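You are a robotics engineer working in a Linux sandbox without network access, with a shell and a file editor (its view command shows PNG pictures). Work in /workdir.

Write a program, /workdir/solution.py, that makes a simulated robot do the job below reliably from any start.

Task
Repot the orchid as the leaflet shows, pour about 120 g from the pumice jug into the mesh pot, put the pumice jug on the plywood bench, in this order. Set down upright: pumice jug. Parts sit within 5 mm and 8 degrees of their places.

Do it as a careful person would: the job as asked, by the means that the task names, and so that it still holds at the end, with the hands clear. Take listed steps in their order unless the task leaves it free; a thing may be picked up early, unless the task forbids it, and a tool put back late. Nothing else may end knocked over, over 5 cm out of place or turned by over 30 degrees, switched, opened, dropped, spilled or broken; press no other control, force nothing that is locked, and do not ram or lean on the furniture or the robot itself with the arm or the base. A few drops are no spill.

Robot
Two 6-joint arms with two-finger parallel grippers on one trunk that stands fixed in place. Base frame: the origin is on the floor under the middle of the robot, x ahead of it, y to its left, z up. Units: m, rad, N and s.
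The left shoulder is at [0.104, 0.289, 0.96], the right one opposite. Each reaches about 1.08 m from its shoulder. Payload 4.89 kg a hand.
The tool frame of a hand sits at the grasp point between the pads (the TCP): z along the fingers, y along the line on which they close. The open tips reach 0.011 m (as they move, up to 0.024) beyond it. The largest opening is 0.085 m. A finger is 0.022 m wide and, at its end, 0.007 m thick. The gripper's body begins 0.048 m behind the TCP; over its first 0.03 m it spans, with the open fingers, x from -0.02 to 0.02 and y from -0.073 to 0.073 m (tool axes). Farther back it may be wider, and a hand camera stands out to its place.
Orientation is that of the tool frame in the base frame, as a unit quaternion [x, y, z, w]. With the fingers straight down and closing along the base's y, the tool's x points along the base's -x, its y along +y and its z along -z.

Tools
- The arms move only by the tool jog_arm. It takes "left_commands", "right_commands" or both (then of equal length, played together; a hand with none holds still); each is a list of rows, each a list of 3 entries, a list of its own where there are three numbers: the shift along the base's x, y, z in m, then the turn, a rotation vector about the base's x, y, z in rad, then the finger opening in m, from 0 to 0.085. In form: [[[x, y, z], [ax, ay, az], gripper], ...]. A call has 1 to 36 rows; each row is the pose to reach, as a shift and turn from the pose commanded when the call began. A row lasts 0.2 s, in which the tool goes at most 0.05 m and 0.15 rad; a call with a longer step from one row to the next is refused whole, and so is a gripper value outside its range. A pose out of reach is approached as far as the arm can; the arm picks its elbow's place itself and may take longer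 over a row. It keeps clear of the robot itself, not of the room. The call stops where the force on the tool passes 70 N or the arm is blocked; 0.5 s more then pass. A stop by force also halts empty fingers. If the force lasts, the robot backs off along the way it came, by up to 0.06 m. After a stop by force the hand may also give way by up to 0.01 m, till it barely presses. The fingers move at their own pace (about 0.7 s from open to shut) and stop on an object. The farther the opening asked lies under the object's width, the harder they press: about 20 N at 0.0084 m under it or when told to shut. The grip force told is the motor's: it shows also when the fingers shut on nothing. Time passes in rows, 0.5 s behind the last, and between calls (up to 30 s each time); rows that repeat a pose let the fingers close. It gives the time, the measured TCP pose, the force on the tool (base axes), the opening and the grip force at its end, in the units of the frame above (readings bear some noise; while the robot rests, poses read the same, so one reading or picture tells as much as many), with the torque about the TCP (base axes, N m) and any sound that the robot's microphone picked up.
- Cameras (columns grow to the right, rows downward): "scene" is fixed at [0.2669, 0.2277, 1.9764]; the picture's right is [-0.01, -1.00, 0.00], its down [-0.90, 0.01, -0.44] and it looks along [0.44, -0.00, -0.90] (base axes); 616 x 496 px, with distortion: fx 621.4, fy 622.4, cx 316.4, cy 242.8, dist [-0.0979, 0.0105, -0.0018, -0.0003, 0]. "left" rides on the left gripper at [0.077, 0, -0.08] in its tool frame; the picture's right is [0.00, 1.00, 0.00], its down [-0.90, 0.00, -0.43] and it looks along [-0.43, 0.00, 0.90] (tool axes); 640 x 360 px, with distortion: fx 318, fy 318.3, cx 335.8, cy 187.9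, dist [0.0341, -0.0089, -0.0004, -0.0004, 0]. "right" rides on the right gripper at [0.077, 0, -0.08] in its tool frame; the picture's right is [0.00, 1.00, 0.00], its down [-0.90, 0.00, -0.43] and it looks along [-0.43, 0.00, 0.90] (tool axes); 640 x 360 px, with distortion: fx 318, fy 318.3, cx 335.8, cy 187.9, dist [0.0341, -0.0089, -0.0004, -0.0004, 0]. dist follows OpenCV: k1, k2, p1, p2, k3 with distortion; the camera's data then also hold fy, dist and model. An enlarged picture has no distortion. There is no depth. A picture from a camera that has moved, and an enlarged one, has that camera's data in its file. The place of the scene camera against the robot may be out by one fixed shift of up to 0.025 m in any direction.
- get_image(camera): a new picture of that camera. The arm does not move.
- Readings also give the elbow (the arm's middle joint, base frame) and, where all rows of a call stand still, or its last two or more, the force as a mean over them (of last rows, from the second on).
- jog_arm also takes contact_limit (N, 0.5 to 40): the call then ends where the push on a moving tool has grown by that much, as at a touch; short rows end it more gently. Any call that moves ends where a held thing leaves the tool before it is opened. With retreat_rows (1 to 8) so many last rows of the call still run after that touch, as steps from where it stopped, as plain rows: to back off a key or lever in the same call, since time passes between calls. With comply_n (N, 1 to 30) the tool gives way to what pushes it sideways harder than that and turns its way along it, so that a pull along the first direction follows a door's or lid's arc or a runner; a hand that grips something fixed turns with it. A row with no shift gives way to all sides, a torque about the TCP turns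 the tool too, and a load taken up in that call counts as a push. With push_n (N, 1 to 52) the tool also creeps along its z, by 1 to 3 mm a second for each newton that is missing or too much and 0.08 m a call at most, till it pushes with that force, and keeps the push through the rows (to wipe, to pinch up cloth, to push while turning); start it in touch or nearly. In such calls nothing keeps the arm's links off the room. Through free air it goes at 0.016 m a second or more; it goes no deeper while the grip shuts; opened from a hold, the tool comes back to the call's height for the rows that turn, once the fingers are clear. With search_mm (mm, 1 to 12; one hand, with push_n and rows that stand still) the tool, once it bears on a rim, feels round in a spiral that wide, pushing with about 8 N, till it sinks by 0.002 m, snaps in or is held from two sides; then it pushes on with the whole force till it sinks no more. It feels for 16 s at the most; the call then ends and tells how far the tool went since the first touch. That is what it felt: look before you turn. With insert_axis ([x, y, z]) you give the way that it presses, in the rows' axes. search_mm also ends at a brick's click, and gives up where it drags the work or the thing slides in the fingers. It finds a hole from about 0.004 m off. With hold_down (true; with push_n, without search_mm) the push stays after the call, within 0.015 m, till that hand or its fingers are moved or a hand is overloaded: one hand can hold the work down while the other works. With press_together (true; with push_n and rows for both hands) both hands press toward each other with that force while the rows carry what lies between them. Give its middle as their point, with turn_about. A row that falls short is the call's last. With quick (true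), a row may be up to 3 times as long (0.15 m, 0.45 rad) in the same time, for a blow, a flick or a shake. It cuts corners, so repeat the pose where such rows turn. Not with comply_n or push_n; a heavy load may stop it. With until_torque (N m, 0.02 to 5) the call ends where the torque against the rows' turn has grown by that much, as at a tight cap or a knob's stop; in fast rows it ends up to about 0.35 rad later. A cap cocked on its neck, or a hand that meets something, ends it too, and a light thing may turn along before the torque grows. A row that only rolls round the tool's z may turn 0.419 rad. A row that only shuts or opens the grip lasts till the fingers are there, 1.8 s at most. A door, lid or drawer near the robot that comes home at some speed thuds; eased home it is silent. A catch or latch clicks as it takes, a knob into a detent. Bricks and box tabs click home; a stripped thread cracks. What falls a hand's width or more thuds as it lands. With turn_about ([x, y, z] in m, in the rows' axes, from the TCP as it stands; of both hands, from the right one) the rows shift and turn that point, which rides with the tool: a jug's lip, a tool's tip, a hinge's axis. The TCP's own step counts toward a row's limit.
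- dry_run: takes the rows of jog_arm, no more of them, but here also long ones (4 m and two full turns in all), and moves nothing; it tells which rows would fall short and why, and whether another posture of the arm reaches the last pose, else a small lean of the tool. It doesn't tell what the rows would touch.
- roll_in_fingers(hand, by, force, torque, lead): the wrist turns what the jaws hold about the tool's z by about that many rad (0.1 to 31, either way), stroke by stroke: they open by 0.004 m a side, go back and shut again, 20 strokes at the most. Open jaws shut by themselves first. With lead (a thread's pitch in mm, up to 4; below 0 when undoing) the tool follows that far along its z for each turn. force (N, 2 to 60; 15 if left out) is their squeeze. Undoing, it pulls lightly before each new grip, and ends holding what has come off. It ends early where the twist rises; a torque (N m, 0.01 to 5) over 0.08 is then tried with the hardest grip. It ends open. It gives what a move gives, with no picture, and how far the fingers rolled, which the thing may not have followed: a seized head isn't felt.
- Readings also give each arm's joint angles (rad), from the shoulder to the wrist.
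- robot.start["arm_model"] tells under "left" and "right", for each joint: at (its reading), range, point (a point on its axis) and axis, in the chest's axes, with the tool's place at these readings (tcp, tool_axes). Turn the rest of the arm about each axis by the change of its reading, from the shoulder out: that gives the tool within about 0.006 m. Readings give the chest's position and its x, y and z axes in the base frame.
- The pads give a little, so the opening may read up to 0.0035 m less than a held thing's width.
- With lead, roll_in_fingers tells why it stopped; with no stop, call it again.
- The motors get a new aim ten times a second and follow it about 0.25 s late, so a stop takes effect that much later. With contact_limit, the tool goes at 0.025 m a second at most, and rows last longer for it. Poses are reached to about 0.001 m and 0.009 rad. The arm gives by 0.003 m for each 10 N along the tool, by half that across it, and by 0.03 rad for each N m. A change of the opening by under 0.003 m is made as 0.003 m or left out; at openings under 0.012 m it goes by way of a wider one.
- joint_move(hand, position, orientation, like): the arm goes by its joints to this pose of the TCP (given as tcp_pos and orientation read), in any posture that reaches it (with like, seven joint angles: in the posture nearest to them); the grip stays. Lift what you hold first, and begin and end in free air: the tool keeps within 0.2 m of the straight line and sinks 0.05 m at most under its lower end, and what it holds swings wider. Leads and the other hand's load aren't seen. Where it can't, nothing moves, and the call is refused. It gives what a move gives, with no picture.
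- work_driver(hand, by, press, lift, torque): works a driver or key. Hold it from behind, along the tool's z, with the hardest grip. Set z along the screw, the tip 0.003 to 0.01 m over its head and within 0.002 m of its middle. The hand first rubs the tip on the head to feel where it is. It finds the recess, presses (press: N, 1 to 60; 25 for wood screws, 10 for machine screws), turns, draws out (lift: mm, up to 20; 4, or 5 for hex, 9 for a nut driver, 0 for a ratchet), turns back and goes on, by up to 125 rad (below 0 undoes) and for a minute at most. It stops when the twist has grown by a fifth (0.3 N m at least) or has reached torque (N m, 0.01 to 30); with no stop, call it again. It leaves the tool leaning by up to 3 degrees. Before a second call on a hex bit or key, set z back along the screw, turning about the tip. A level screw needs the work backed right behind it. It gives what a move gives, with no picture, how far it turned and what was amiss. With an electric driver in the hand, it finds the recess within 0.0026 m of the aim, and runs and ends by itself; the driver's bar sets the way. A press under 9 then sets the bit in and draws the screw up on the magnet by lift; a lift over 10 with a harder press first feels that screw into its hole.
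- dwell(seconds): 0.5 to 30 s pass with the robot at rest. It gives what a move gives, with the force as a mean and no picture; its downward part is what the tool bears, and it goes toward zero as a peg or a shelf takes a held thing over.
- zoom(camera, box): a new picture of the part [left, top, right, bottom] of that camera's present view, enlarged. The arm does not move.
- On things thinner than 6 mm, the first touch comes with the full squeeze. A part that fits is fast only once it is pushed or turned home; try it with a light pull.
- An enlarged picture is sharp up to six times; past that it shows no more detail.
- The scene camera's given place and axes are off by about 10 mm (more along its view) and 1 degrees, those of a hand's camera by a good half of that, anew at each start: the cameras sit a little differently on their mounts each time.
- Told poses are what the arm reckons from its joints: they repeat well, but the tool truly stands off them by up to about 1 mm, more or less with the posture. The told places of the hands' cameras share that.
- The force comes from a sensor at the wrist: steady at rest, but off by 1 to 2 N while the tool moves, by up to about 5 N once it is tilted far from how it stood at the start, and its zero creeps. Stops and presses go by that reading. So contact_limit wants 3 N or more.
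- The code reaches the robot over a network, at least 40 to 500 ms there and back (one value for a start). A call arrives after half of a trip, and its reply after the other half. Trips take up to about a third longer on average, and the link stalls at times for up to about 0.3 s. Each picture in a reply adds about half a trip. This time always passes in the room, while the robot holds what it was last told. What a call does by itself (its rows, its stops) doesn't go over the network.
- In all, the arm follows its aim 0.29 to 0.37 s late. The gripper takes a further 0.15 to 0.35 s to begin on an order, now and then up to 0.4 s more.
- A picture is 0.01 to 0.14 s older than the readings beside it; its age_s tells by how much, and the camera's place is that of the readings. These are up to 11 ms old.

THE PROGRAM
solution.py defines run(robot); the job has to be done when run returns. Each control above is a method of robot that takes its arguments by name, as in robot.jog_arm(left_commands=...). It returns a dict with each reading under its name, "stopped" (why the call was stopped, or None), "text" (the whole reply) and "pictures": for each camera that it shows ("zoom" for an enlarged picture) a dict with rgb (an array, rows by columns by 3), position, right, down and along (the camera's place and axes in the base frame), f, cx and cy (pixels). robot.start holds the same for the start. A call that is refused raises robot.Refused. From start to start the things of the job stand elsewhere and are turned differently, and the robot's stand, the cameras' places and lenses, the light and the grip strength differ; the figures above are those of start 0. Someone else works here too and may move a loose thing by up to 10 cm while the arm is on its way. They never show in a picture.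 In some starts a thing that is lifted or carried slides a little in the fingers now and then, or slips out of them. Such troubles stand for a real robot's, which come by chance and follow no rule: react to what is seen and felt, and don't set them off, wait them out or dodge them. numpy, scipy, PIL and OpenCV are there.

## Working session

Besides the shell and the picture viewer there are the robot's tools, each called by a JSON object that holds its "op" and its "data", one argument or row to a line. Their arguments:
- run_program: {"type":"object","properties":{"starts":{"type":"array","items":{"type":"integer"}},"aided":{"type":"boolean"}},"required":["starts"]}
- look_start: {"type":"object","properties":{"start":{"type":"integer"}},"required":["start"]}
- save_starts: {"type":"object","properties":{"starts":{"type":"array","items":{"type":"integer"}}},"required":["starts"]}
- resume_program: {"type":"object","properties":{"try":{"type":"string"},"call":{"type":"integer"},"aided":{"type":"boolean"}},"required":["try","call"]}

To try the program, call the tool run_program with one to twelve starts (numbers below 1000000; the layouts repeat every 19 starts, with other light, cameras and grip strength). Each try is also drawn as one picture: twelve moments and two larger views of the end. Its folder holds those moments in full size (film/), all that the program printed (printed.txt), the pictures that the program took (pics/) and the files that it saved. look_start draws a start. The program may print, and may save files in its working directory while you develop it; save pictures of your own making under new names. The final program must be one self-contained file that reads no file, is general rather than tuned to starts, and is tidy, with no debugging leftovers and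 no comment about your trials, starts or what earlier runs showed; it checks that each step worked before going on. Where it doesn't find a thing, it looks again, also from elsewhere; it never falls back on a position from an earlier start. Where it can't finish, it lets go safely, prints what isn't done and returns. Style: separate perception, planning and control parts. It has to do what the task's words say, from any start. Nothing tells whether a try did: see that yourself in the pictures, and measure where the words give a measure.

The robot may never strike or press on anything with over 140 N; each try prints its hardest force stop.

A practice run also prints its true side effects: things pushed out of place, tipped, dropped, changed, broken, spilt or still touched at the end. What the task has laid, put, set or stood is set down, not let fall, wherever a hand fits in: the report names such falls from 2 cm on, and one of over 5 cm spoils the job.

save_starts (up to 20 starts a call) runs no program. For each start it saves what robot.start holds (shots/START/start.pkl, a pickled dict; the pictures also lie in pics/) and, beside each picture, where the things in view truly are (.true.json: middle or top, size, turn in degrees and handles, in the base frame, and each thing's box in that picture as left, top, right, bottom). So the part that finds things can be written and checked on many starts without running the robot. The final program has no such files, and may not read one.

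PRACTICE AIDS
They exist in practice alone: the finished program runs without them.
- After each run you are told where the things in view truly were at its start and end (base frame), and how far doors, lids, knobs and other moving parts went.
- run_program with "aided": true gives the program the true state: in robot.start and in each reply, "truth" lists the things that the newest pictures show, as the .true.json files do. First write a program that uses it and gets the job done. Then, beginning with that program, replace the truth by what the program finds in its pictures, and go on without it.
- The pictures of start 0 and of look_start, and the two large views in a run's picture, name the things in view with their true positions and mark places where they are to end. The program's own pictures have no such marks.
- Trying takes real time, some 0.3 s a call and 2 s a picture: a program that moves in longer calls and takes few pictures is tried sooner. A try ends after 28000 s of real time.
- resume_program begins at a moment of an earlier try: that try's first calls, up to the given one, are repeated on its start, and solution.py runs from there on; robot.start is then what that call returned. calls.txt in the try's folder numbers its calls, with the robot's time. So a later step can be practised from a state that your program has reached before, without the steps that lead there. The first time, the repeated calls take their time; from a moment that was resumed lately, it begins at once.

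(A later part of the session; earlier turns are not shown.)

```bash
cd /workdir; cat src/d_planning.py; cat src/e_control.py
```

```text
# ======================================================================================
# Planning
# ======================================================================================

FAR = 0.03
TRUNK = 0.2
SHOULDERS = np.array([0.18, 0.55, 0.93])
ARM_RADIUS = 0.044
OVERHANG = 0.06
STEEPEST, ROCK = 98, 40
SHAKING = np.array([30, 60, 60, 30, 0, -33, -33, 0])
ROCKING = ROCK * np.interp(range(23), (0, 5, 6, 16, 17, 22), (0, 1, 1, -1, -1, 0))


@lru_cache(maxsize=None)
def hand_spheres(opening):
    """Rows of (x, y, z, radius) in the tool frame that cover the gripper and its camera."""
    half = opening / 2
    tip = finger_tip(opening)
    swing = 0.8 * (1 - opening / 0.085) - 0.12
    knuckle = (0.0306 + 0.0317 * np.cos(swing), -0.0835 + 0.0317 * np.sin(swing))
    joint = (half + 0.0255, tip - 0.051)
    bars = (((half + 0.0035, tip - 0.0035), (half + 0.0035, tip - 0.0035), 0.0075, 0.0035),
            ((half + 0.0035, tip - 0.0035), (half + 0.0035, tip - 0.0035), 0.0, 0.0035),
            ((half + 0.0055, tip - 0.012), (half + 0.0065, tip - 0.036), 0.005, 0.0055),
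            ((half + 0.015, tip - 0.046), joint, 0.007, 0.007),
            (joint, knuckle, 0.007, 0.007),
            ((half + 0.0075, tip - 0.0445), (0.0132, -0.0775), 0.013, 0.0065))
    rows = {(x, side * y, z, radius) for start, end, offset, radius in bars
            for y, z in line(start, end, 0.013) for x in (offset, -offset) for side in (1, -1)}
    body = [(0, y, -0.068, 0.02) for y in (-0.015, 0.015)]
    body += [(0, 0, -z, 0.041) for z in np.arange(0.1, 0.22, 0.025)]
    body += [(0.083, 0, -0.092, 0.021), (0.052, 0, -0.1, 0.016), (-0.044, 0, -0.095, 0.021)]
    return np.array(sorted(rows) + body)


class Kinematics:
    """Closed-form postures of one arm, elbow up; the right arm mirrors the left."""

    def __init__(self, start, side):
        model = start["arm_model"][side]
        point, axis = np.array(model["point"]), np.array(model["axis"])
        self.base = np.array(start["chest position"]) + point[0]
        self.mirror = np.array([1, 1 if side == "left" else -1, 1])
        self.limits = np.delete(np.array(model["range"]), 2, axis=0)
        across = axis[1]
        self.upper, self.lower = (norm(np.cross(point[b] - point[a], across))
                                  for a, b in ((1, 3), (3, 4)))
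        self.offset = abs((point[5] - point[0]) @ across)
        self.wrist = abs((point[6] - point[4]) @ axis[5])
        self.hand = abs((np.array(model["tcp"]) - point[5]) @ axis[6])

    def solve(self, poses):
        """Joint angles, spare reach (negative: none) and spheres on the arm, for each pose."""
        tool_x, tool_z = poses[..., :3, 0] * self.mirror, poses[..., :3, 2] * self.mirror
        centre = (spot(poses) - self.base) * self.mirror - self.hand * tool_z
        aside = np.clip(self.offset / norm(centre[..., :2], axis=-1), 0, 1)
        swing = np.arctan2(centre[..., 1], centre[..., 0]) + np.arcsin(aside)
        out = np.stack([np.cos(swing), np.sin(swing), 0 * swing], -1)
        across = np.cross(Z, out)
        dot = lambda a, b: np.sum(a * b, -1)
        pitch = np.arctan2(dot(tool_z, out), -tool_z[..., 2])
        link = out * np.cos(pitch)[..., None] + Z * np.sin(pitch)[..., None]
        wrist = centre - self.wrist * link + self.offset * across
        span = norm(wrist, axis=-1)
        bend = np.arccos(np.clip((span ** 2 - self.upper ** 2 - self.lower ** 2)
                                 / (2 * self.upper * self.lower), -1, 1))
        raised = np.arctan2(dot(wrist, out), wrist[..., 2]) - np.arctan2(
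            self.lower * np.sin(bend), self.upper + self.lower * np.cos(bend))
        side = np.arcsin(np.clip(dot(tool_z, across), -1, 1))
        roll = np.arctan2(dot(np.cross(link, tool_x), tool_z), -dot(link, tool_x))
        joints = np.stack([-swing, raised, bend, raised + bend + pitch, np.pi / 2 + side, roll], -1)
        slack = np.minimum(joints - self.limits[:, 0], self.limits[:, 1] - joints).min(-1)
        spare = np.min([self.upper + self.lower - 0.004 - span, (slack - 0.05) / 5,
                        (1.15 - abs(side)) / 5, (raised + 0.5) / 5], axis=0)
        elbow = self.upper * (out * np.sin(raised)[..., None] + Z * np.cos(raised)[..., None])
        balls = [centre - 0.02 * tool_z] + [centre - way * link for way in (-0.012, 0.05, 0.112)]
        balls += [wrist + way * across for way in (-0.12, -0.075, -0.03, 0.02)]
        balls += [wrist + share * (elbow - wrist) for share in np.linspace(0.1, 1, 9)]
        return joints, spare, np.stack(balls, -2) * self.mirror + self.base


class Space:
    """What stands in the way: surface points, the bench top and the robot's own body."""

    def __init__(self, arm, bench, clouds, give=0.0):
        self.arm, self.bench, self.give = arm, bench, give      # the latter: how far things may be brushed
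        self.tree = cKDTree(np.vstack(clouds))

    def gaps(self, points, radii, bench=True):
        gap = self.tree.query(points, distance_upper_bound=FAR + np.max(radii))[0] - radii + self.give
        if bench:
            below = np.maximum(points[..., 2] - self.bench[2], 0)
            before = np.maximum(self.bench[0] - points[..., 0], 0)
            beside = self.bench[1] + OVERHANG - points[..., 1]
            gap = np.minimum(gap, np.minimum(np.hypot(below, before), beside) - radii)
        return gap.min(-1, initial=FAR)

    def clearance(self, poses, opening, load=None):
        """Least distance of the hand, the arm and a load from everything else, for each pose."""
        hand = hand_spheres(opening)
        points, arm = apply(poses, hand[:, :3]), self.arm.solve(poses)[2]
        gap = np.minimum(self.gaps(points, hand[:, 3]), self.gaps(arm, ARM_RADIUS))
        bulk = points[..., -10:, None, :] - arm[..., None, 7:13, :]
        gap = np.minimum(gap, norm(bulk, axis=-1).min((-1, -2)) - 0.095)
        body = np.minimum(norm(arm[..., :2], axis=-1) - TRUNK, norm(np.maximum(abs(arm) - SHOULDERS, 0), axis=-1))
        gap = np.minimum(gap, body[..., :12].min(-1) - ARM_RADIUS)
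        if load is not None:
            gap = np.minimum(gap, self.gaps(apply(poses, load), 0.004))
        return gap

    def strain(self, paths):
        """Cost of reaching along each path: infinite where the arm cannot follow it."""
        joints, spare, _ = self.arm.solve(paths)
        jump = abs(np.diff(joints, axis=-2)).max((-1, -2), initial=0)
        least = spare.min(-1)
        return np.where((least < 0) | (jump > 1), np.inf, np.maximum(0, 1 - least / 0.03) ** 2)

    def price(self, paths, opening, least=0.001):
        """Cost of short ways close to things: their strain, and more the tighter they are."""
        cost = self.strain(paths)
        able = np.isfinite(cost)
        if able.any():
            gap = self.clearance(paths[able], opening).min(-1)
            cost[able] += np.where(gap < least, np.inf, 4 * np.maximum(0, 1 - gap / 0.015) ** 2)
        return cost

    def attitude(self, pose):
        """A tool orientation as its swing from straight down and its yaw, unwound as the wrist is."""
        axis = np.cross(-Z, pose[:3, 2])
        swing = axis / max(norm(axis), 1e-9) * np.arccos(np.clip(-pose[2, 2], -1, 1))
        facing = bearing(spot(pose) - self.arm.base)
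        middle = facing + np.degrees(self.arm.solve(pose)[0][5]) * self.arm.mirror[1]
        return np.r_[swing, middle + wrap(yaw_of(rigid(rotvec=-swing) @ pose @ DOWN) - middle)]

    def path(self, stops, attitudes, pivot):
        """Poses that take the pivot, a point in the tool frame, straight from stop to stop."""
        rows = np.c_[stops, attitudes]
        scale = np.array([0.015] * 3 + [0.08] * 3 + [4.5])
        rows = np.vstack([np.linspace(a, b, 1 + max(1, int(norm((b - a) / scale))), endpoint=False)
                          for a, b in zip(rows, rows[1:])] + [rows[-1]])
        poses = np.tile(np.eye(4), (len(rows), 1, 1))
        poses[:, :3, :3] = (Rotation.from_rotvec(rows[:, 3:6]) * Rotation.from_rotvec(
            np.radians(rows[:, 6:]) * Z)).as_matrix() @ DOWN[:3, :3]
        poses[:, :3, 3] = rows[:, :3] - poses[:, :3, :3] @ pivot
        return poses

    def route(self, start, end, opening, load=None, pivot=np.zeros(3)):
        """The cheapest of a family of paths that go up, across and down; None if all are blocked."""
        a, b = apply(start, pivot), apply(end, pivot)
        if load is not None:
            room = self.gaps(apply(start, load)[:, None], 0.004)
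            load = load if room.min() > 0 else load[room > 0.02]        # where it touches already, it may brush
        first, last = self.attitude(start), self.attitude(end)
        ends = self.clearance(np.array([start, end]), opening, load)
        aside = toward(bearing(b - a) + 90)
        options = [(norm(b - a), 0, np.array([a, a, (a + b) / 2, b, b]))]
        for rise, pull, bow, share in product((0, 0.03, 0.06, 0.1, 0.15, 0.2, 0.27), (0, 0.05, 0.12, 0.22),
                                              (0, 0.06, -0.06, 0.13, -0.13), (0, 0.4)):
            top = max(a[2], b[2]) + rise
            up, over = [np.r_[p[:2], top] - pull * toward(bearing(p - self.arm.base)) for p in (a, b)]
            stops = np.array([a, up, (up + over) / 2 + bow * aside, over, b])
            length = norm(np.diff(stops, axis=0), axis=1).sum()
            options.append((length + 0.1 * share + abs(bow), share, stops))
        best, cheapest = None, np.inf
        for length, share, stops in sorted(options, key=lambda option: option[0]):
            if length >= cheapest:
                break
            poses = self.path(stops, [first + (last - first) * part
                                      for part in (0, share, 0.5, 1 - share, 1)], pivot)
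            if not np.isfinite(self.strain(poses[3:])):
                continue
            away = [norm(spot(poses) + poses[:, :3, :3] @ pivot - stop, axis=1) for stop in (a, b)]
            wish = np.min([np.full(len(poses), FAR)] + [gap + way / 2 for gap, way in zip(ends, away)], 0)
            gap = self.clearance(poses, opening, load)
            cost = length + 40 * np.maximum(0, wish - gap).max()
            if (gap > np.minimum(wish - 0.002, 0.008)).all() and cost < cheapest:
                best, cheapest = poses, cost
        return best


def viewpoints(space, blockers, camera, target, distance, heading, slant, spin=0, used=()):
    """Tool poses that aim the hand's camera at target, the nearest to the wish first.

    The camera looks toward heading, slant away from straight down, and is rolled by spin.
    It keeps out of line with the camera places already used, so that the views add to each other."""
    overhead = turn(Z, -90) @ DOWN
    changes = np.array(list(product((0, 20, -20, 45, -45, 80, -80, 110, -110), (0, 10, -10, 20, 30),
                                    (0, 40, -40, 90, -90), (0, 0.05))))
    eyes = np.array([at(target, heading + swing) @ turn(Y, -slant - tip)
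                     @ at((distance + back) * Z, spin + roll) @ overhead
                     for swing, tip, roll, back in changes])
    tools = eyes @ inv(camera)
    sight = target + (spot(eyes) - target)[:, None] * np.linspace(0.1, 1, 19)[:, None]
    cost = (abs(changes) @ [1 / 40, 1 / 15, 1 / 90, 8] + space.price(tools[:, None], 0.085, 0.02)
            + 6 * (1 - blockers.gaps(sight, 0.0, bench=False) / FAR))
    for eye in used:
        cost += 12 * np.maximum(0, np.cos(2 * np.radians(heading + changes[:, 0] - bearing(target - eye))))
    return [tools[k] for k in np.argsort(cost)[:8] if np.isfinite(cost[k])]


@dataclass
class Transfer:
    """Tool poses for moving a thing: in to the grip, up, down into its place, and away."""
    part: Part
    held: np.ndarray      # the thing in the tool frame
    goal: np.ndarray
    approach: np.ndarray
    lift: np.ndarray
    entry: np.ndarray
    retreat: np.ndarray

    def undone(self):
        """The transfer that takes the thing back to where it stood."""
        return replace(self, goal=self.lift[0] @ self.held, entry=self.lift[::-1], retreat=self.approach[::-1])

    def regripped(self, held):
        """The transfer for a thing that sits in the hand otherwise than planned."""
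        change = self.held @ inv(held)
        return Transfer(self.part, held, self.goal, *(
            path @ change for path in (self.approach, self.lift, self.entry, self.retreat)))


def leaning(poses, moves, axis, angles):
    """Paths on which poses move straight by a vector, while they lean about their own origin."""
    shares = np.linspace(0, 1, 7)
    paths = np.array([turn(axis, angle) for angle in np.interp(shares, (0, 1), angles)])
    paths = paths @ poses[..., None, :, :]
    paths[..., :3, 3] = spot(poses)[..., None, :] + moves[..., None, :] * shares[:, None]
    return paths


def plan_end(space, part, pose, height, opening):
    """For each turn and grasp of a thing at pose: the cost, the hand's way out, and its way up."""
    turns = np.array([turn(Z, angle) for angle in range(0, 360, part.period)])
    tools = turns[:, None] @ np.array([grasp.tool for grasp in part.grasps])
    backs = np.array([grasp.back for grasp in part.grasps]) @ (pose @ turns)[:, :3, :3].transpose(0, 2, 1)
    axis = toward(bearing(space.arm.base - spot(pose)) + 90)
    itself = Space(space.arm, space.bench, [apply(pose, part.surface)])
    best = np.full(tools.shape[:2], np.inf)
    outs, ups = np.zeros((2, *best.shape, 7, 4, 4))
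    for lean in part.leans:
        up = leaning(pose, height * Z, axis, lean) @ tools[:, :, None]
        out = leaning(up[:, :, 0], backs, axis, (0, lean[1] - lean[0]))
        cost = space.price(out, opening) + space.price(up, part.held[1]) + sum(lean) / 8
        able = np.isfinite(cost)
        if able.any():
            cost[able] += np.where(itself.clearance(out[able], opening).min(-1) < -0.004, np.inf, 0)
        better = cost < best
        best[better], outs[better], ups[better] = cost[better], out[better], up[better]
    return best, outs, ups


def plan_transfers(space, part, pose, goals):
    """Yields ways to move a thing to one of the (pose, cost) goals, the cheapest first."""
    taking, approaches, lifts = plan_end(space, part, pose, part.lift, part.opening)
    taking += [grasp.cost for grasp in part.grasps]
    able = np.flatnonzero(np.isfinite(taking).any(0))
    taken, found = replace(part, grasps=[part.grasps[k] for k in able]), []
    for goal, extra in goals if len(able) else ():
        placing, retreats, entries = plan_end(space, taken, goal, part.entry, part.release)
        for first, (last, column) in product(range(len(taking)), np.argwhere(np.isfinite(placing))):
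            k, spin = able[column], (last - first) * part.period
            swing = abs(wrap(yaw_of(goal) + spin - yaw_of(pose)))
            found.append((taking[first, k] + placing[last, column] + extra + swing / 300, first, k,
                          goal @ turn(Z, spin), entries[last, column], retreats[last, column]))
    offered = Counter()
    for cost, first, k, goal, up, out in sorted(found, key=lambda row: row[0]):
        offered[k] += 1
        if np.isfinite(cost) and offered[k] <= 3:
            yield Transfer(part, inv(turn(Z, first * part.period) @ part.grasps[k].tool), goal,
                           approaches[first, k][::-1], lifts[first, k], up[::-1], out)


def load_points(part, held):
    """A sparse cover of a held thing, in the tool frame."""
    _, first = np.unique(np.round(part.surface / 0.012), axis=0, return_index=True)
    return apply(held, part.surface[first])


def free_places(space, part, cover):
    """Places with room all round on the bench in front of the cover pot, each with a cost for tightness."""
    places = np.array([[space.bench[0] + x, cover[1, 3] + y, space.bench[2]]
                       for x in (0.09, 0.115, 0.14, 0.18, 0.22) for y in np.arange(-0.32, 0.05, 0.03)])
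    room = space.tree.query(places + 0.02 * Z)[0] - np.percentile(norm(part.surface[:, :2], axis=1), 75)
    return [(place, 40 * max(0, 0.05 - gap)) for place, gap in zip(places, room) if gap > 0.03]


def bench_goals(space, part, seat, yaws):
    """Goals for standing a thing on the bench, where it is within easy reach."""
    near = np.array([space.bench[0] + 0.15, seat[1, 3] - 0.1, space.bench[2]])
    places = sorted(free_places(space, part, seat), key=lambda pair: pair[1] + 3 * norm(pair[0] - near))
    return [(at(place - part.surface[:, 2].min() * Z, yaw), cost) for place, cost in places[:3]
            for yaw in (yaws if part.period == 360 else yaws[:1])]


def detours(space, part, pose, seat):
    """Goals on the way for a thing that cannot be taken to its seat in one go."""
    if part == MESH:
        yield [(seat @ turn(Z, angle), abs(angle) / 100) for angle in (30, -30, 60, -60, 100, -100)]
    if part not in RODS:
        yield bench_goals(space, part, seat, yaw_of(pose) + np.array([0, 50, -50]))


def lying_goals(space, part, pose, seat):
    """Goals for laying a fallen thing down in the open, with its top toward the arm."""
    middle, low = apply(pose, part.height / 2 * Z), apply(pose, part.surface)[:, 2].min()
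    goals = []
    for (place, cost), aside in product(free_places(space, part, seat), (0, 60, -60)):
        swing = bearing(space.arm.base - place) + aside - bearing(pose[:3, 2])
        goal = at(place + (middle[2] - low) * Z, swing) @ at(-middle) @ pose
        room = space.gaps(apply(goal, part.surface), 0.0, bench=False)
        if room > 0.02 and apply(goal, part.surface)[:, 0].min() > space.bench[0] and norm(place - middle) > 0.05:
            goals.append((goal, cost + abs(aside) / 100))
    return sorted(goals, key=lambda pair: pair[1])[:4]


def rescues(space, part, pose, seat, home):
    """Handlings and goals for a fallen thing: upright on the bench or in its hole, or else to a roomier place."""
    if part in RODS:
        upright = [(at(apply(home, 0.015 * Z) - 0.015 * Z, yaw_of(home)), 0)]
    else:
        upright = bench_goals(space, part, seat, range(0, 360, 45))
    for goals in (upright, [(seat, 0)], lying_goals(space, part, pose, seat)):
        yield from product((part, *PICKED_UP.get(part, ())), [goals])


def tipped(pot, tilt, roll):
    """The jug tipped over the gap in front of the orchid, and rolled about its own axis."""
    lip = spot(pot) + [-0.046, -0.004, MESH_HEIGHT + np.interp(tilt, (45, 65, 85), (0.045, 0.028, 0.012))]
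    return at(lip) @ turn(Y, tilt) @ at([-JUG_RIM, 0, -JUG_HEIGHT]) @ turn(Z, roll)


def pouring_roll(space, pot, tool):
    """The cost of a whole pour with the tool at that place on the jug, and the best mean roll for it."""
    rolls = np.arange(150, 211, 10)
    stages = [(45, 0), (60, 0), (80, 0), (80, ROCK), (STEEPEST, ROCK), (STEEPEST, 0), (STEEPEST, -ROCK), (80, -ROCK)]
    jugs = np.array([[tipped(pot, tilt, roll + rock) for tilt, rock in stages] for roll in rolls])
    return min(zip(space.price(jugs @ tool, 0.012) + abs(rolls - 180) / 20, rolls))


def pouring_jug(space, pot):
    """The jug with those grasps of its handle with which the arm can go through a pour."""
    grasps = [replace(grasp, cost=pouring_roll(space, pot, grasp.tool)[0]) for grasp in JUG_BY_HANDLE.grasps]
    if all(np.isinf(grasp.cost) for grasp in grasps):
        raise Failed("there is no room to pour")
    return replace(JUG_BY_HANDLE, grasps=[grasp for grasp in grasps if np.isfinite(grasp.cost)])


def taking_cost(space, part, pose):
    return np.min(plan_end(space, part, pose, part.lift, part.opening)[0] + [grasp.cost for grasp in part.grasps])


def jug_stations(space, jug, cover):
    """Poses of the jug in which its handle can be taken for pouring, the best first."""
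    stations = []
    for (place, cost), aside in product(free_places(space, jug, cover), (-40, -20, 0, 20, 40)):
        station = at(place, bearing(space.arm.base - place) + aside)
        stations.append((station, cost + abs(aside) / 80 + taking_cost(space, jug, station)))
    return sorted((station for station in stations if np.isfinite(station[1])), key=lambda pair: pair[1])[:8]


def pouring_tilts(level, missing):
    """The tilts for a round of pouring: a full jug is eased in, and the last grams come a few at a time."""
    count = round(np.interp(missing, (5, 12, 22, 34, 60, 120), (1, 1.5, 2.5, 3.5, 6, 9.4)))
    tilt = np.interp(level - missing / 2 / GRAMS_A_METRE, (0.012, 0.03), (96.5, 93))
    return np.minimum(tilt, np.interp(level, (0.045, 0.07), (93, 87), left=tilt) + 2 * np.arange(count))


def levelled(space, plan, held):
    """The transfer for a jug that has swung in the hand: it comes down as nearly upright as there is room for."""
    middle = at(apply(held, JUG_HEIGHT / 2 * Z))
    for share in (0, 1 / 3, 2 / 3, 1):
        way = plan.regripped(middle @ rigid(rotvec=share * rotvec(held, plan.held)) @ inv(middle) @ held)
        if np.isfinite(space.price(np.array([way.entry, way.retreat]), plan.part.release)).all():
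            break
    return replace(way, held=held)


def swayed(jug, angle):
    """The jug leant to one side, about the grip on its handle."""
    return jug @ at(HANDLE_CORNER) @ turn(X, angle) @ at(-HANDLE_CORNER)


def shaking(space, station, held):
    """Poses that shake the jug level and end upright; they are over its place, as low as there is room for."""
    for rise in (0.03, 0.05, 0.08, 0.12, 0.2):
        jugs = np.array([[swayed(at([0, shift, rise]) @ station @ turn(Z, change), side * angle) for angle in SHAKING]
                         for shift, change, side in product((0, 0.03, 0.06), (0, -15, 15, -30), (1, -1))])
        tools = jugs @ inv(held)
        room = space.clearance(tools, 0.012, load_points(JUG, held)).min(-1) * np.isfinite(space.strain(tools))
        if room.max() > 0.012:
            return jugs[np.minimum(room, 0.018).argmax()]
    raise Failed("there is no room to look into the jug")


# ======================================================================================
# Control
# ======================================================================================

class Arm:
    """One arm with its gripper and camera. Rows count from the pose last commanded, so that is kept."""

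    def __init__(self, robot, side):
        self.robot, self.side, self.reading = robot, side, robot.start
        self.aim, self.opening = self.pose(), 0.085
        self.kinematics, self.camera = Kinematics(robot.start, side), Camera()
        self.finder = View(robot.start["pictures"][side], self.camera)
        self.lens = inv(self.pose()) @ self.finder.told

    def pose(self):
        swing = Rotation.from_quat(self.reading[f"{self.side}_orientation"]).as_rotvec()
        return rigid(self.reading[f"{self.side}_tcp_pos"], swing)

    def width(self):
        return self.reading[f"{self.side}_grip_width"]

    def holds(self, part):
        return self.opening == part.squeeze and part.held[0] <= self.width() <= part.held[1]

    def play(self, poses, **options):
        """One row for each pose; False if the arm was stopped or fell short."""
        for first in range(0, len(poses), 36):
            batch = poses[first:first + 36]
            rows = [[(spot(pose) - spot(self.aim)).tolist(), rotvec(self.aim, pose).tolist(),
                     self.opening] for pose in batch]
            try:
                self.reading = self.robot.jog_arm(**{f"{self.side}_commands": rows}, **options)
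            except self.robot.Refused as refusal:
                raise Failed(f"a move was refused: {refusal}") from refusal
            self.aim = batch[-1]
            if self.reading["stopped"] or norm(spot(self.pose()) - spot(self.aim)) > 0.006:
                if self.reading["stopped"] or norm(self.reading[f"{self.side}_wrist_force"]) < 8:
                    self.aim = self.pose()      # otherwise the arm has only given way, and its aim stands
                return False
        return True

    def follow(self, poses, step=0.04, angle=4.8, **options):
        return self.play(resample([self.aim, *poses], step, angle) + [poses[-1]], **options)

    def travel(self, poses, angle=4.8):
        """Follows poses through free air."""
        if not self.follow(poses, angle=angle):
            raise Failed(f"the arm did not get through ({self.reading['stopped'] or 'it fell short'})")

    def feel(self, poses, step=0.005):
        """Follows poses slowly; False if it touched something on the way."""
        return self.follow(poses, step, contact_limit=4)

    def grip(self, opening):
        self.opening = opening
        self.play([self.aim] * 3)

    def let_go(self, opening):
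        """Opens the fingers, and eases them back if they are wedged in something."""
        before = self.width()
        self.grip(opening)
        if self.width() < opening - 0.002:
            self.grip((before + self.width()) / 2)

    def picture(self, points=None):
        """A picture from the hand's camera, enlarged to the points if there are any."""
        if points is None:
            picture = self.robot.get_image(camera=self.side)["pictures"][self.side]
        else:
            self.finder.told = self.pose() @ self.lens
            picture = self.robot.zoom(camera=self.side, box=self.finder.box(points))["pictures"]["zoom"]
        return View(picture, self.camera, finger_corners(self.pose(), self.width()))
```

```bash
cd /workdir; d=runs/065_start237; ls $d; grep -n "" $d/log.txt | tail -75 | cut -c1-260; tail -5 $d/printed.txt; cat dev/trace.py
```

```text
calls.txt
d001_survey_all.pkl
d002_further_all.pkl
d003_calib_all.pkl
d004_align_cover.pkl
d005_look_riser.pkl
d006_near_riser.pkl
d007_carried_riser.pkl
d008_look_riser.pkl
d009_look_meshpot.pkl
d010_near_meshpot.pkl
d011_carried_meshpot.pkl
d012_look_meshpot.pkl
d013_look_aircone.pkl
d014_near_aircone.pkl
d015_carried_aircone.pkl
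d016_look_aircone.pkl
d017_look_orchid.pkl
d018_near_orchid.pkl
d019_carried_orchid.pkl
d020_look_orchid.pkl
d021_look_cane.pkl
d022_near_cane.pkl
d023_look_cane.pkl
d024_look_gauge.pkl
d025_near_gauge.pkl
d026_look_gauge.pkl
d027_look_nametag.pkl
d028_near_nametag.pkl
d029_look_nametag.pkl
d030_look_pumicejug.pkl
d031_near_pumicejug.pkl
d032_look_pumicejug.pkl
d033_near_pumicejug.pkl
d034_side_jug.pkl
d035_level_jug.pkl
d036_side_jug.pkl
d037_side_jug.pkl
d038_side_jug.pkl
d039_side_jug.pkl
d040_side_jug.pkl
d041_side_jug.pkl
d042_side_jug.pkl
d043_side_jug.pkl
d044_side_jug.pkl
d045_side_jug.pkl
d046_level_jug.pkl
d047_side_jug.pkl
d048_look_pumicejug.pkl
d049_near_pumicejug.pkl
d050_look_pumicejug.pkl
d051_near_pumicejug.pkl
d052_side_jug.pkl
d053_side_jug.pkl
d054_side_jug.pkl
d055_look_pumicejug.pkl
d056_near_pumicejug.pkl
d057_look_pumicejug.pkl
d058_near_pumicejug.pkl
d059_side_jug.pkl
d060_level_jug.pkl
d061_side_jug.pkl
d062_side_jug.pkl
d063_level_jug.pkl
d064_side_jug.pkl
d065_side_jug.pkl
d066_level_jug.pkl
d067_look_pumicejug.pkl
film
film.png
log.txt
pics
printed.txt
solution.py
5:   43 search pumice jug [528.4 -161.7 736.3] yaw 87.4 tilt 0.0 su 0.42
6:   43 search air cone [460.2 234.3 735.7] yaw 2.0 tilt 0.0 su 0.80
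7:   43 search cane [533.4 351.6 742.5] yaw 14.0 tilt 2.2 su 0.71
8:   43 search name tag [533.9 251.2 741.4] yaw 179.5 tilt 1.2 su 0.88
9:  130 mount [-1.2  0.4 -0.1] [1.4 1.7 4.8] edges [420.  532.  740.1] cover [679.9 161.4 740.1] yaw 0.0 tilt 0.0
10:  147 align [  3.2   2.7 -12.3] [-0.   0.2  0. ] 0.91 0.85 0.93 0.81 0.91 0.82
11:  161 look riser [504.7 96.0 738.5] yaw 54.2 tilt 0.0 su 0.85
12:  184   took riser w 0.0029 F 33.0 tool [523.9 94.4 803.7] yaw -6.1 tilt 167.2
13:  205   held riser [ 0.1 -0.2  1.6] ang 0.7 su 0.85
14:  216   lowered riser feels 2 [ 0.1  0.2 -1.7] tilt 0
15:  233 look riser [680.3 162.0 747.5] yaw 30.1 tilt 0.0 su 0.84 0.66 0.65 SEAT [ 0.6 -0.4 -0.6] 0.1 0.18 True
16:  238 look mesh pot [700.3 -132.5 739.3] yaw 161.1 tilt 0.0 su 0.83
17:  261   took mesh pot w 0.0052 F 35.7 tool [688.6 -71.8 884.8] yaw 11.2 tilt 171.0
18:  275   held mesh pot [0.3 0.9 0.7] ang 2.4 su 0.65
19:  284   lowered mesh pot feels 2 [ 0.3 -0.   0.2] tilt 0
20:  295 look mesh pot [679.7 161.3 767.6] yaw -1.2 tilt 0.1 su 0.81 0.83 0.83 SEAT [-0.2 -0.1 -0.5] -1.2 0.3 True
21:  300 look air cone [461.2 233.8 740.2] yaw 12.0 tilt 0.0 su 0.98
22:  321   took air cone w 0.0224 F 33.0 tool [460.7 233.7 820.2] yaw -63.3 tilt 179.7
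23:  326   held air cone [-0.7  1.4 -1.5] ang 0.5 su 0.79
24:  335   lowered air cone feels 2 [-0.2 -0.   0.6] tilt 0
25:  351 look air cone [679.9 161.1 773.2] yaw 11.8 tilt 0.7 su 0.96 0.86 0.98 0.88 SEAT [0.4 0.3 0.9] 0.5 0.21 True
26:  365 look orchid [722.5 368.8 740.3] yaw -96.7 tilt 0.4 su 0.64 0.78 0.66
27:  384   took orchid w 0.0268 F 37.6 tool [721.5 353.0 1045.2] yaw 82.9 tilt 179.7
28:  388   held orchid [-2.1  7.4 -4.6] ang 2.4 su 0.63
29:  398   lowered orchid feels 2 [0.1 0.2 1.1] tilt 0
30:  422 look orchid [680.7 160.5 772.9] yaw -91.6 tilt 0.1 su 0.81 0.81 0.81 0.64 SEAT [0.6 1.1 1. ] -0.3 0.32 True
31:  437 look cane [534.8 351.0 745.8] yaw 8.0 tilt 2.0 su 0.98
32:  453   took cane w 0.0068 F 37.4 tool [539.3 346.2 989.6] yaw 172.8 tilt 178.0
33:  467   lowered cane feels 2 [-0.4 -0.2 -0.7] tilt 0
34:  494 look cane [726.4 159.3 831.7] yaw 8.0 tilt 0.1 su 0.89 0.90 0.90 0.64 SEAT [ 0.3 -0.5  0.1] -5.2 0.13 True
35:  515 look gauge [535.2 301.0 746.2] yaw 0.0 tilt 0.2 su 0.96
36:  532   took gauge w 0.012 F 38.1 tool [519.2 301.2 884.5] yaw -179.8 tilt 155.2
37:  544   lowered gauge feels 2 [ 0.3 -0.2  0.2] tilt 0
38:  560 look gauge [656.7 122.8 832.4] yaw 14.0 tilt 0.2 su 0.78 0.77 0.72 0.70 SEAT [-0.7  0.2  0.4] 0.8 0.14 True
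39:  573 look name tag [535.0 251.5 745.1] yaw 178.8 tilt 1.0 su 0.99
40:  593   took name tag w 0.002 F 31.8 tool [535.9 231.6 880.4] yaw -91.8 tilt 145.5
41:  606   lowered name tag feels 2 [-0.1  0.2 -0.7] tilt 0
42:  621 look name tag [657.7 205.4 841.9] yaw 115.6 tilt 0.6 su 0.92 0.90 0.90 0.71 SEAT [1.2 0.6 0.1] -0.6 0.36 True
43:  628 look pumice jug [529.2 -160.1 739.5] yaw 166.6 tilt 0.0 su 0.78
44:  648   took pumice jug w 0.0048 F 35.8 tool [495.2 -181.5 887.1] yaw 121.4 tilt 178.8
45:  657   lowered pumice jug feels 2 [0.4 0.1 0.3] tilt 0
46:  670 look pumice jug [559.2 -98.8 739.9] yaw 133.6 tilt 0.0 su 0.82
47:  688   took pumice jug w 0.0108 F 37.7 tool [512.5 -50.2 867.5] yaw 133.6 tilt 105.0
48:  690    jug slid [ 1.6 -1.9] swing -1.0 su 0.66 tilt 1.0 
49:  702 POURED 0.0 level 70.1
50:  719    jug slid [4.  3.9] swing 4.4 su 0.66 tilt 69.8 
51:  784 TIP 9 [87. 93.]
52:  811 POURED 92.9 level 32.5
53:  828    jug slid [10.   6.5] swing 7.7 su 0.64 tilt 67.0 LOOSE
54:  831 TIP 3 [93.6 93.6]
55:  844   lowered pumice jug feels 1 [-4.4  0.3 22.4] tilt 2
56:  858 look pumice jug [551.1 -89.8 739.8] yaw 129.9 tilt 0.0 su 0.82
57:  879   took pumice jug w 0.0052 F 35.6 tool [511.1 -86.7 887.7] yaw 84.8 tilt 179.1
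58:  887   lowered pumice jug feels 2 [-0.  -0.1  0.6] tilt 0
59:  900 look pumice jug [533.5 -158.3 739.7] yaw 128.8 tilt 0.0 su 0.80
60:  909 near pumice jug [533.9 -158.8 740.1] yaw 129.2 tilt 0.0 0.53
61:  918   took pumice jug w 0.0108 F 37.7 tool [491.5 -106.1 867.3] yaw 129.5 tilt 105.1
62:  931    jug slid [3.6 1.6] swing -0.6 su 0.70 tilt 64.3 
63:  958 TIP 3 [93.6 93.6]
64:  972 MISHAP the arm did not get through (stopped in row 10 (left hand): the arm was blocked (forearm on something outside); the commanded pose is now the measured one) | w 0.0108 [493.0 -101.6 883.3] yaw -159.8 tilt 98.6 stopped in row 10 (left hand): the 
65:  982   lowered pumice jug feels 2 [-0.2  0.2  0.1] tilt 0
66:  996 look pumice jug [533.6 -158.0 739.7] yaw 128.6 tilt 0.0 su 0.79
67: 1017   took pumice jug w 0.0048 F 35.2 tool [493.5 -153.2 887.7] yaw 83.8 tilt 179.2
68: 1024   lowered pumice jug feels 2 [ 0.1 -0.6  0.2] tilt 0
69: 1038 look pumice jug [508.4 -159.1 739.6] yaw 128.3 tilt 0.0 su 0.79
70: 1056   took pumice jug w 0.0108 F 37.6 tool [467.2 -105.5 867.7] yaw 128.0 tilt 105.3
71: 1065    jug slid [-0.5 -0.5] swing 0.2 su 0.56 tilt 0.6 
72: 1077 POURED 112.1 level 24.7
73: 1108 TIP 1 [94.3 94.3]
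74: 1125    jug slid [-0.9 -0.5] swing -5.0 su 0.51 tilt 4.8 
75: 1137 POURED 113.6 level 24.1
76: 1166 TIP 1 [94.4 94.4]
77: 1192 POURED 124.0 level 20.0
78: 1206   lowered pumice jug feels 2 [0.2 1.2 1.8] tilt 0
79: 1220 look pumice jug [508.9 -159.3 739.5] yaw 127.4 tilt 0.0 su 0.79
While pouring the pumice: the arm did not get through (stopped in row 10 (left hand): the arm was blocked (forearm on something outside); the commanded pose is now the measured one).
Done; about 124 g were poured.

import pickle as _pk, time as _tm, traceback as _tb
np.set_printoptions(precision=1,suppress=True,linewidth=200)
_S={'n':0,'job':None}
def log(*a):
    j=_S['job']
    with open('log.txt','a') as f: print(f"{j.arm.reading['time']:5.0f}" if j else '',*a,file=f)
def _pack(views):
    return [dict(png=cv2.imencode('.png',np.uint8(np.round(np.exp(v.light)-8)))[1],told=v.told,focal=v.focal,centre=v.centre,lens=v.lens,fingers=v.fingers) for v in views]
def _save(kind,name,views,**more):
    _S['n']+=1; j=_S['job']
    _pk.dump(dict(kind=kind,name=name,views=_pack(views),places={p.name:P for p,P in j.bench.places.items()},tool=j.arm.pose(),width=j.arm.width(),mount=j.arm.camera.mount,wood=j.arm.camera.wood,edges=j.bench.edges,**more),open(f"d{_S['n']:03d}_{kind}_{name.replace(' ','')}.pkl",'wb'))
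def _fmt(P): return f"[{P[0,3]*1000:.1f} {P[1,3]*1000:.1f} {P[2,3]*1000:.1f}] yaw {yaw_of(P):.1f} tilt {tilt_of(P):.1f}"
def _hook(owner,name,after):
    old=owner[name] if isinstance(owner,dict) else getattr(owner,name)
    def new(*a,**k):
        r=old(*a,**k); after(r,*a,**k); return r
    owner.__setitem__(name,new) if isinstance(owner,dict) else setattr(owner,name,new)
_G=globals(); _V=[]; _F=[]
_hook(Job,'__init__',lambda r,j,rb:_S.update(job=j))
_hook(Arm,'picture',lambda r,*a:_V.append(r))
_hook(_G,'fit',lambda r,*a:_F.append(r))
_hook(_G,'find',lambda r,*a:(_F.clear(),_F.append(r)))
def _ff(r,p,views,places):
    _F.clear(); _F.append(r)
    if len(places)>500: log('search fallen',p.name,_fmt(r[0]),f'su {r[1]:.2f}'); _V.clear(); _save('scan',p.name,views,true=dict(_T),spots=places)
_hook(_G,'find_fallen',_ff)
def _flush(kind,name,**m): _save(kind,name,_V,**m); _V.clear()
_hook(Bench,'overview',lambda r,b,*a:_flush('further' if a else 'survey','all'))
_hook(Bench,'search',lambda r,b,p,*a:log('search',p.name,_fmt(b.places[p]),f'su {_F[0][1]:.2f}'))
def _sv(r,b):
    _flush('calib','all',clutter=b.clutter); m=b.arm.camera.mount; log('mount',spot(m)*1000,np.degrees(rotvec(np.eye(4),m))*10,'edges',b.edges*1000,'cover',_fmt(b.places[COVER]))
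_hook(Bench,'survey',_sv)
def _ms(r,b,p,**k):
    e=inv(b.seat(p))@b.places[p] if p in SEATS and b.in_pot(p) else None
    log('look' if r else 'MISSED',p.name,_fmt(b.places[p]),'su',*[f'{s:.2f}' for _,s in _F[:4]],*(('SEAT',spot(e)*1000,round(wrap(yaw_of(e),p.period),1),round(b.misfit(p),2),b.misfit(p)<p.aim) if e is not None else ())); _flush('look',p.name,true=dict(_T))
_hook(Bench,'measure',_ms)
def _st(r,b,p):
    if not r or _F[-1][1]<0.55: log('near' if r else 'NOT THERE',p.name,_fmt(_F[-1][0]),f'{_F[-1][1]:.2f}')
    _flush('near',p.name)
_hook(Bench,'still_there',_st)
def _hp(r,p,v,tool,held):
    log('  held',p.name,tool[:3,:3]@(spot(r[0])-spot(held))*1000,f'ang {np.degrees(norm(rotvec(r[0],held))):.1f} su {r[1]:.2f}'); _flush('carried',p.name,held=held)
_hook(_G,'held_pose',_hp)
_hook(Hand,'take',lambda r,h,p,o:log('  took',p.name,'w',h.arm.width(),'F',h.arm.reading['left_finger_force'],'tool',_fmt(h.arm.pose())))
_hook(Arm,'let_go',lambda r,a,o:(a.opening!=o or abs(a.width()-o)>0.001) and log('WEDGED?',o,a.width(),a.opening))
_feel=Arm.feel; _N=[]
_hook(Arm,'feel',lambda r,a,*x:_N.append(r))
_lw=Hand.lower
def _lower(h):
    _N.clear()
    try: _lw(h)
    finally: log('  lowered',h.plan.part.name,'feels',len(_N),(spot(h.arm.pose())-spot(h.plan.entry[-1]))*1000,f'tilt {tilt_of(h.arm.pose()@h.plan.held):.0f}')
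Hand.lower=_lower
def _al(r,p):
    m=p.watcher.camera.mount; log('align',spot(m)*1000,np.degrees(rotvec(np.eye(4),m))*10,*[f'{s:.2f}' for _,s in _F[-6:]]); _flush('align','cover')
_hook(Pouring,'align_watcher',_al)
_L=[None]
def _wj(r,p):
    sl=(apply(p.held,HANDLE_CORNER)-apply(p.taken.held,HANDLE_CORNER))*1000; sw=np.degrees(rotvec(p.taken.held,p.held))[1]; P=p.arm.pose()@p.held; t=_T.get('pumice jug')
    now=np.r_[sl,sw]
    if _L[0] is None or abs(now-_L[0]).max()>3.5 or _F[-1][1]<0.4 or not p.firm:
        log('   jug slid',sl[::2],'swing',round(sw,1),f'su {_F[-1][1]:.2f} tilt {tilt_of(P):.1f}','' if p.firm else 'LOOSE',*(('err',(apply(P,np.array([0.019,0,0.0625]))-t['centre'])*1000,round(tilt_of(P)-t['tilt'],1)) if t else ()))
    _L[0]=now; _flush('side','jug',held=p.held,true=t)
_hook(Pouring,'watch_jug',_wj)
_hook(Pouring,'tip',lambda r,p,t:log('TIP',len(t),np.array(t)[[0,-1]]))
_hook(Pouring,'read_level',lambda r,p:log('POURED',round(p.poured(),1),'level',_S['level'] and round(_S['level']*1000,1)))
_pl=pumice_level
def pumice_level(views,jugs):
    _save('level','jug',views,jugs=jugs); _V.clear(); r=_pl(views,jugs); _S['level']=r; return r
_fh=Hand.free
def _free(j):
    import sys; log('MISHAP',sys.exc_info()[1],'| w',j.arm.width(),_fmt(j.arm.pose()),j.arm.reading['stopped']); _fh(j)
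Hand.free=_free

_T={}
_NAMES={RISER:'pot riser',MESH:'mesh pot',CONE:'air cone',ORCHID:'potbound orchid',CANE:'green cane',GAUGE:'water level gauge',TAG:'yellow name tag',JUG:'pumice jug',COVER:'glazed cover pot'}
def _true(part):
    t=_T.get(_NAMES[part])
    if t is None: return None
    c=np.array(t['centre']); c[2]=t['foot_top_z'][0]; y=t['yaw']
    if part==JUG: c=c-0.019*toward(y)
    if part==ORCHID: c=c+0.0043*toward(y)-0.004*Z
    if part in (MESH,COVER): y+=90
    if part==TAG: y-=90
    return at(c,y)
class _Spy:
    def __init__(s,r): s._r=r
    def __getattr__(s,n):
        f=getattr(s._r,n)
        if n not in ('zoom','get_image'): return f
        def g(**k):
            r=f(**k); _T.update({t['name']:t for t in r.get('truth') or []}); return r
        return g
def _tl(r,b,p,**k):
    P=_true(p)
    if P is not None and (b.fallen(p) or _T[_NAMES[p]]['tilt']>12):
        t=_T[_NAMES[p]]; log('    TRUE',p.name,'mid err',(apply(b.places[p],(p.surface.min(0)+p.surface.max(0))/2)-t['centre'])*1000,'tilt',t['tilt'],'at',(t['centre']-spot(b.places[COVER]))*1000)
    elif P is not None:
        M=b.places[p]; m=apply(M,0.1*Z)-0.1*Z if p==CANE else spot(M)
        log('    TRUE',p.name,'meas-true',(m-spot(P))*1000,round(wrap(yaw_of(M)-yaw_of(P),p.period),1),'tilt',_T[_NAMES[p]]['tilt'])
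_hook(Bench,'measure',_tl)
_run=run
def run(robot):
    _T.update({t['name']:t for t in robot.start.get('truth') or []})
    _run(_Spy(robot))
```

```bash
cd /workdir; d=runs/065_start237; head -3 $d/calls.txt | cut -c1-300; awk '{print}' $d/calls.txt | grep -n -i "blocked" | cut -c1-400; grep -n " 9[3-8][0-9]\.[0-9]" $d/calls.txt | cut -c1-220 | head -30; ls $d/film; ls $d/pics | tail -40 | head -30
```

```text
1 5.2 s jog_arm
2 6.9 s jog_arm
3 9.3 s jog_arm
267:267 930.6 s jog_arm
268:268 931.0 s zoom
269:269 933.9 s jog_arm
270:270 939.7 s jog_arm
271:271 940.0 s zoom
272:272 946.9 s jog_arm
273:273 947.3 s zoom
274:274 954.2 s jog_arm
275:275 957.9 s jog_arm
276:276 966.3 s jog_arm
277:277 968.0 s jog_arm
278:278 971.5 s jog_arm
279:279 976.1 s jog_arm
280:280 979.7 s jog_arm
281:281 982.4 s jog_arm
282:282 984.6 s jog_arm
283:283 987.1 s jog_arm
00_0s.png
01_29s.png
02_106s.png
03_145s.png
04_217s.png
05_284s.png
06_396s.png
07_504s.png
08_696s.png
09_870s.png
10_1132s.png
11_1226s.png
318_zoom.json
318_zoom.png
332_zoom.json
332_zoom.png
334_zoom.json
334_zoom.png
346_zoom.json
346_zoom.png
348_zoom.json
348_zoom.png
354_zoom.json
354_zoom.png
357_zoom.json
357_zoom.png
360_zoom.json
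360_zoom.png
362_zoom.json
362_zoom.png
367_zoom.json
367_zoom.png
374_zoom.json
374_zoom.png
378_zoom.json
378_zoom.png
380_zoom.json
380_zoom.png
382_zoom.json
382_zoom.png
386_zoom.json
386_zoom.png
```

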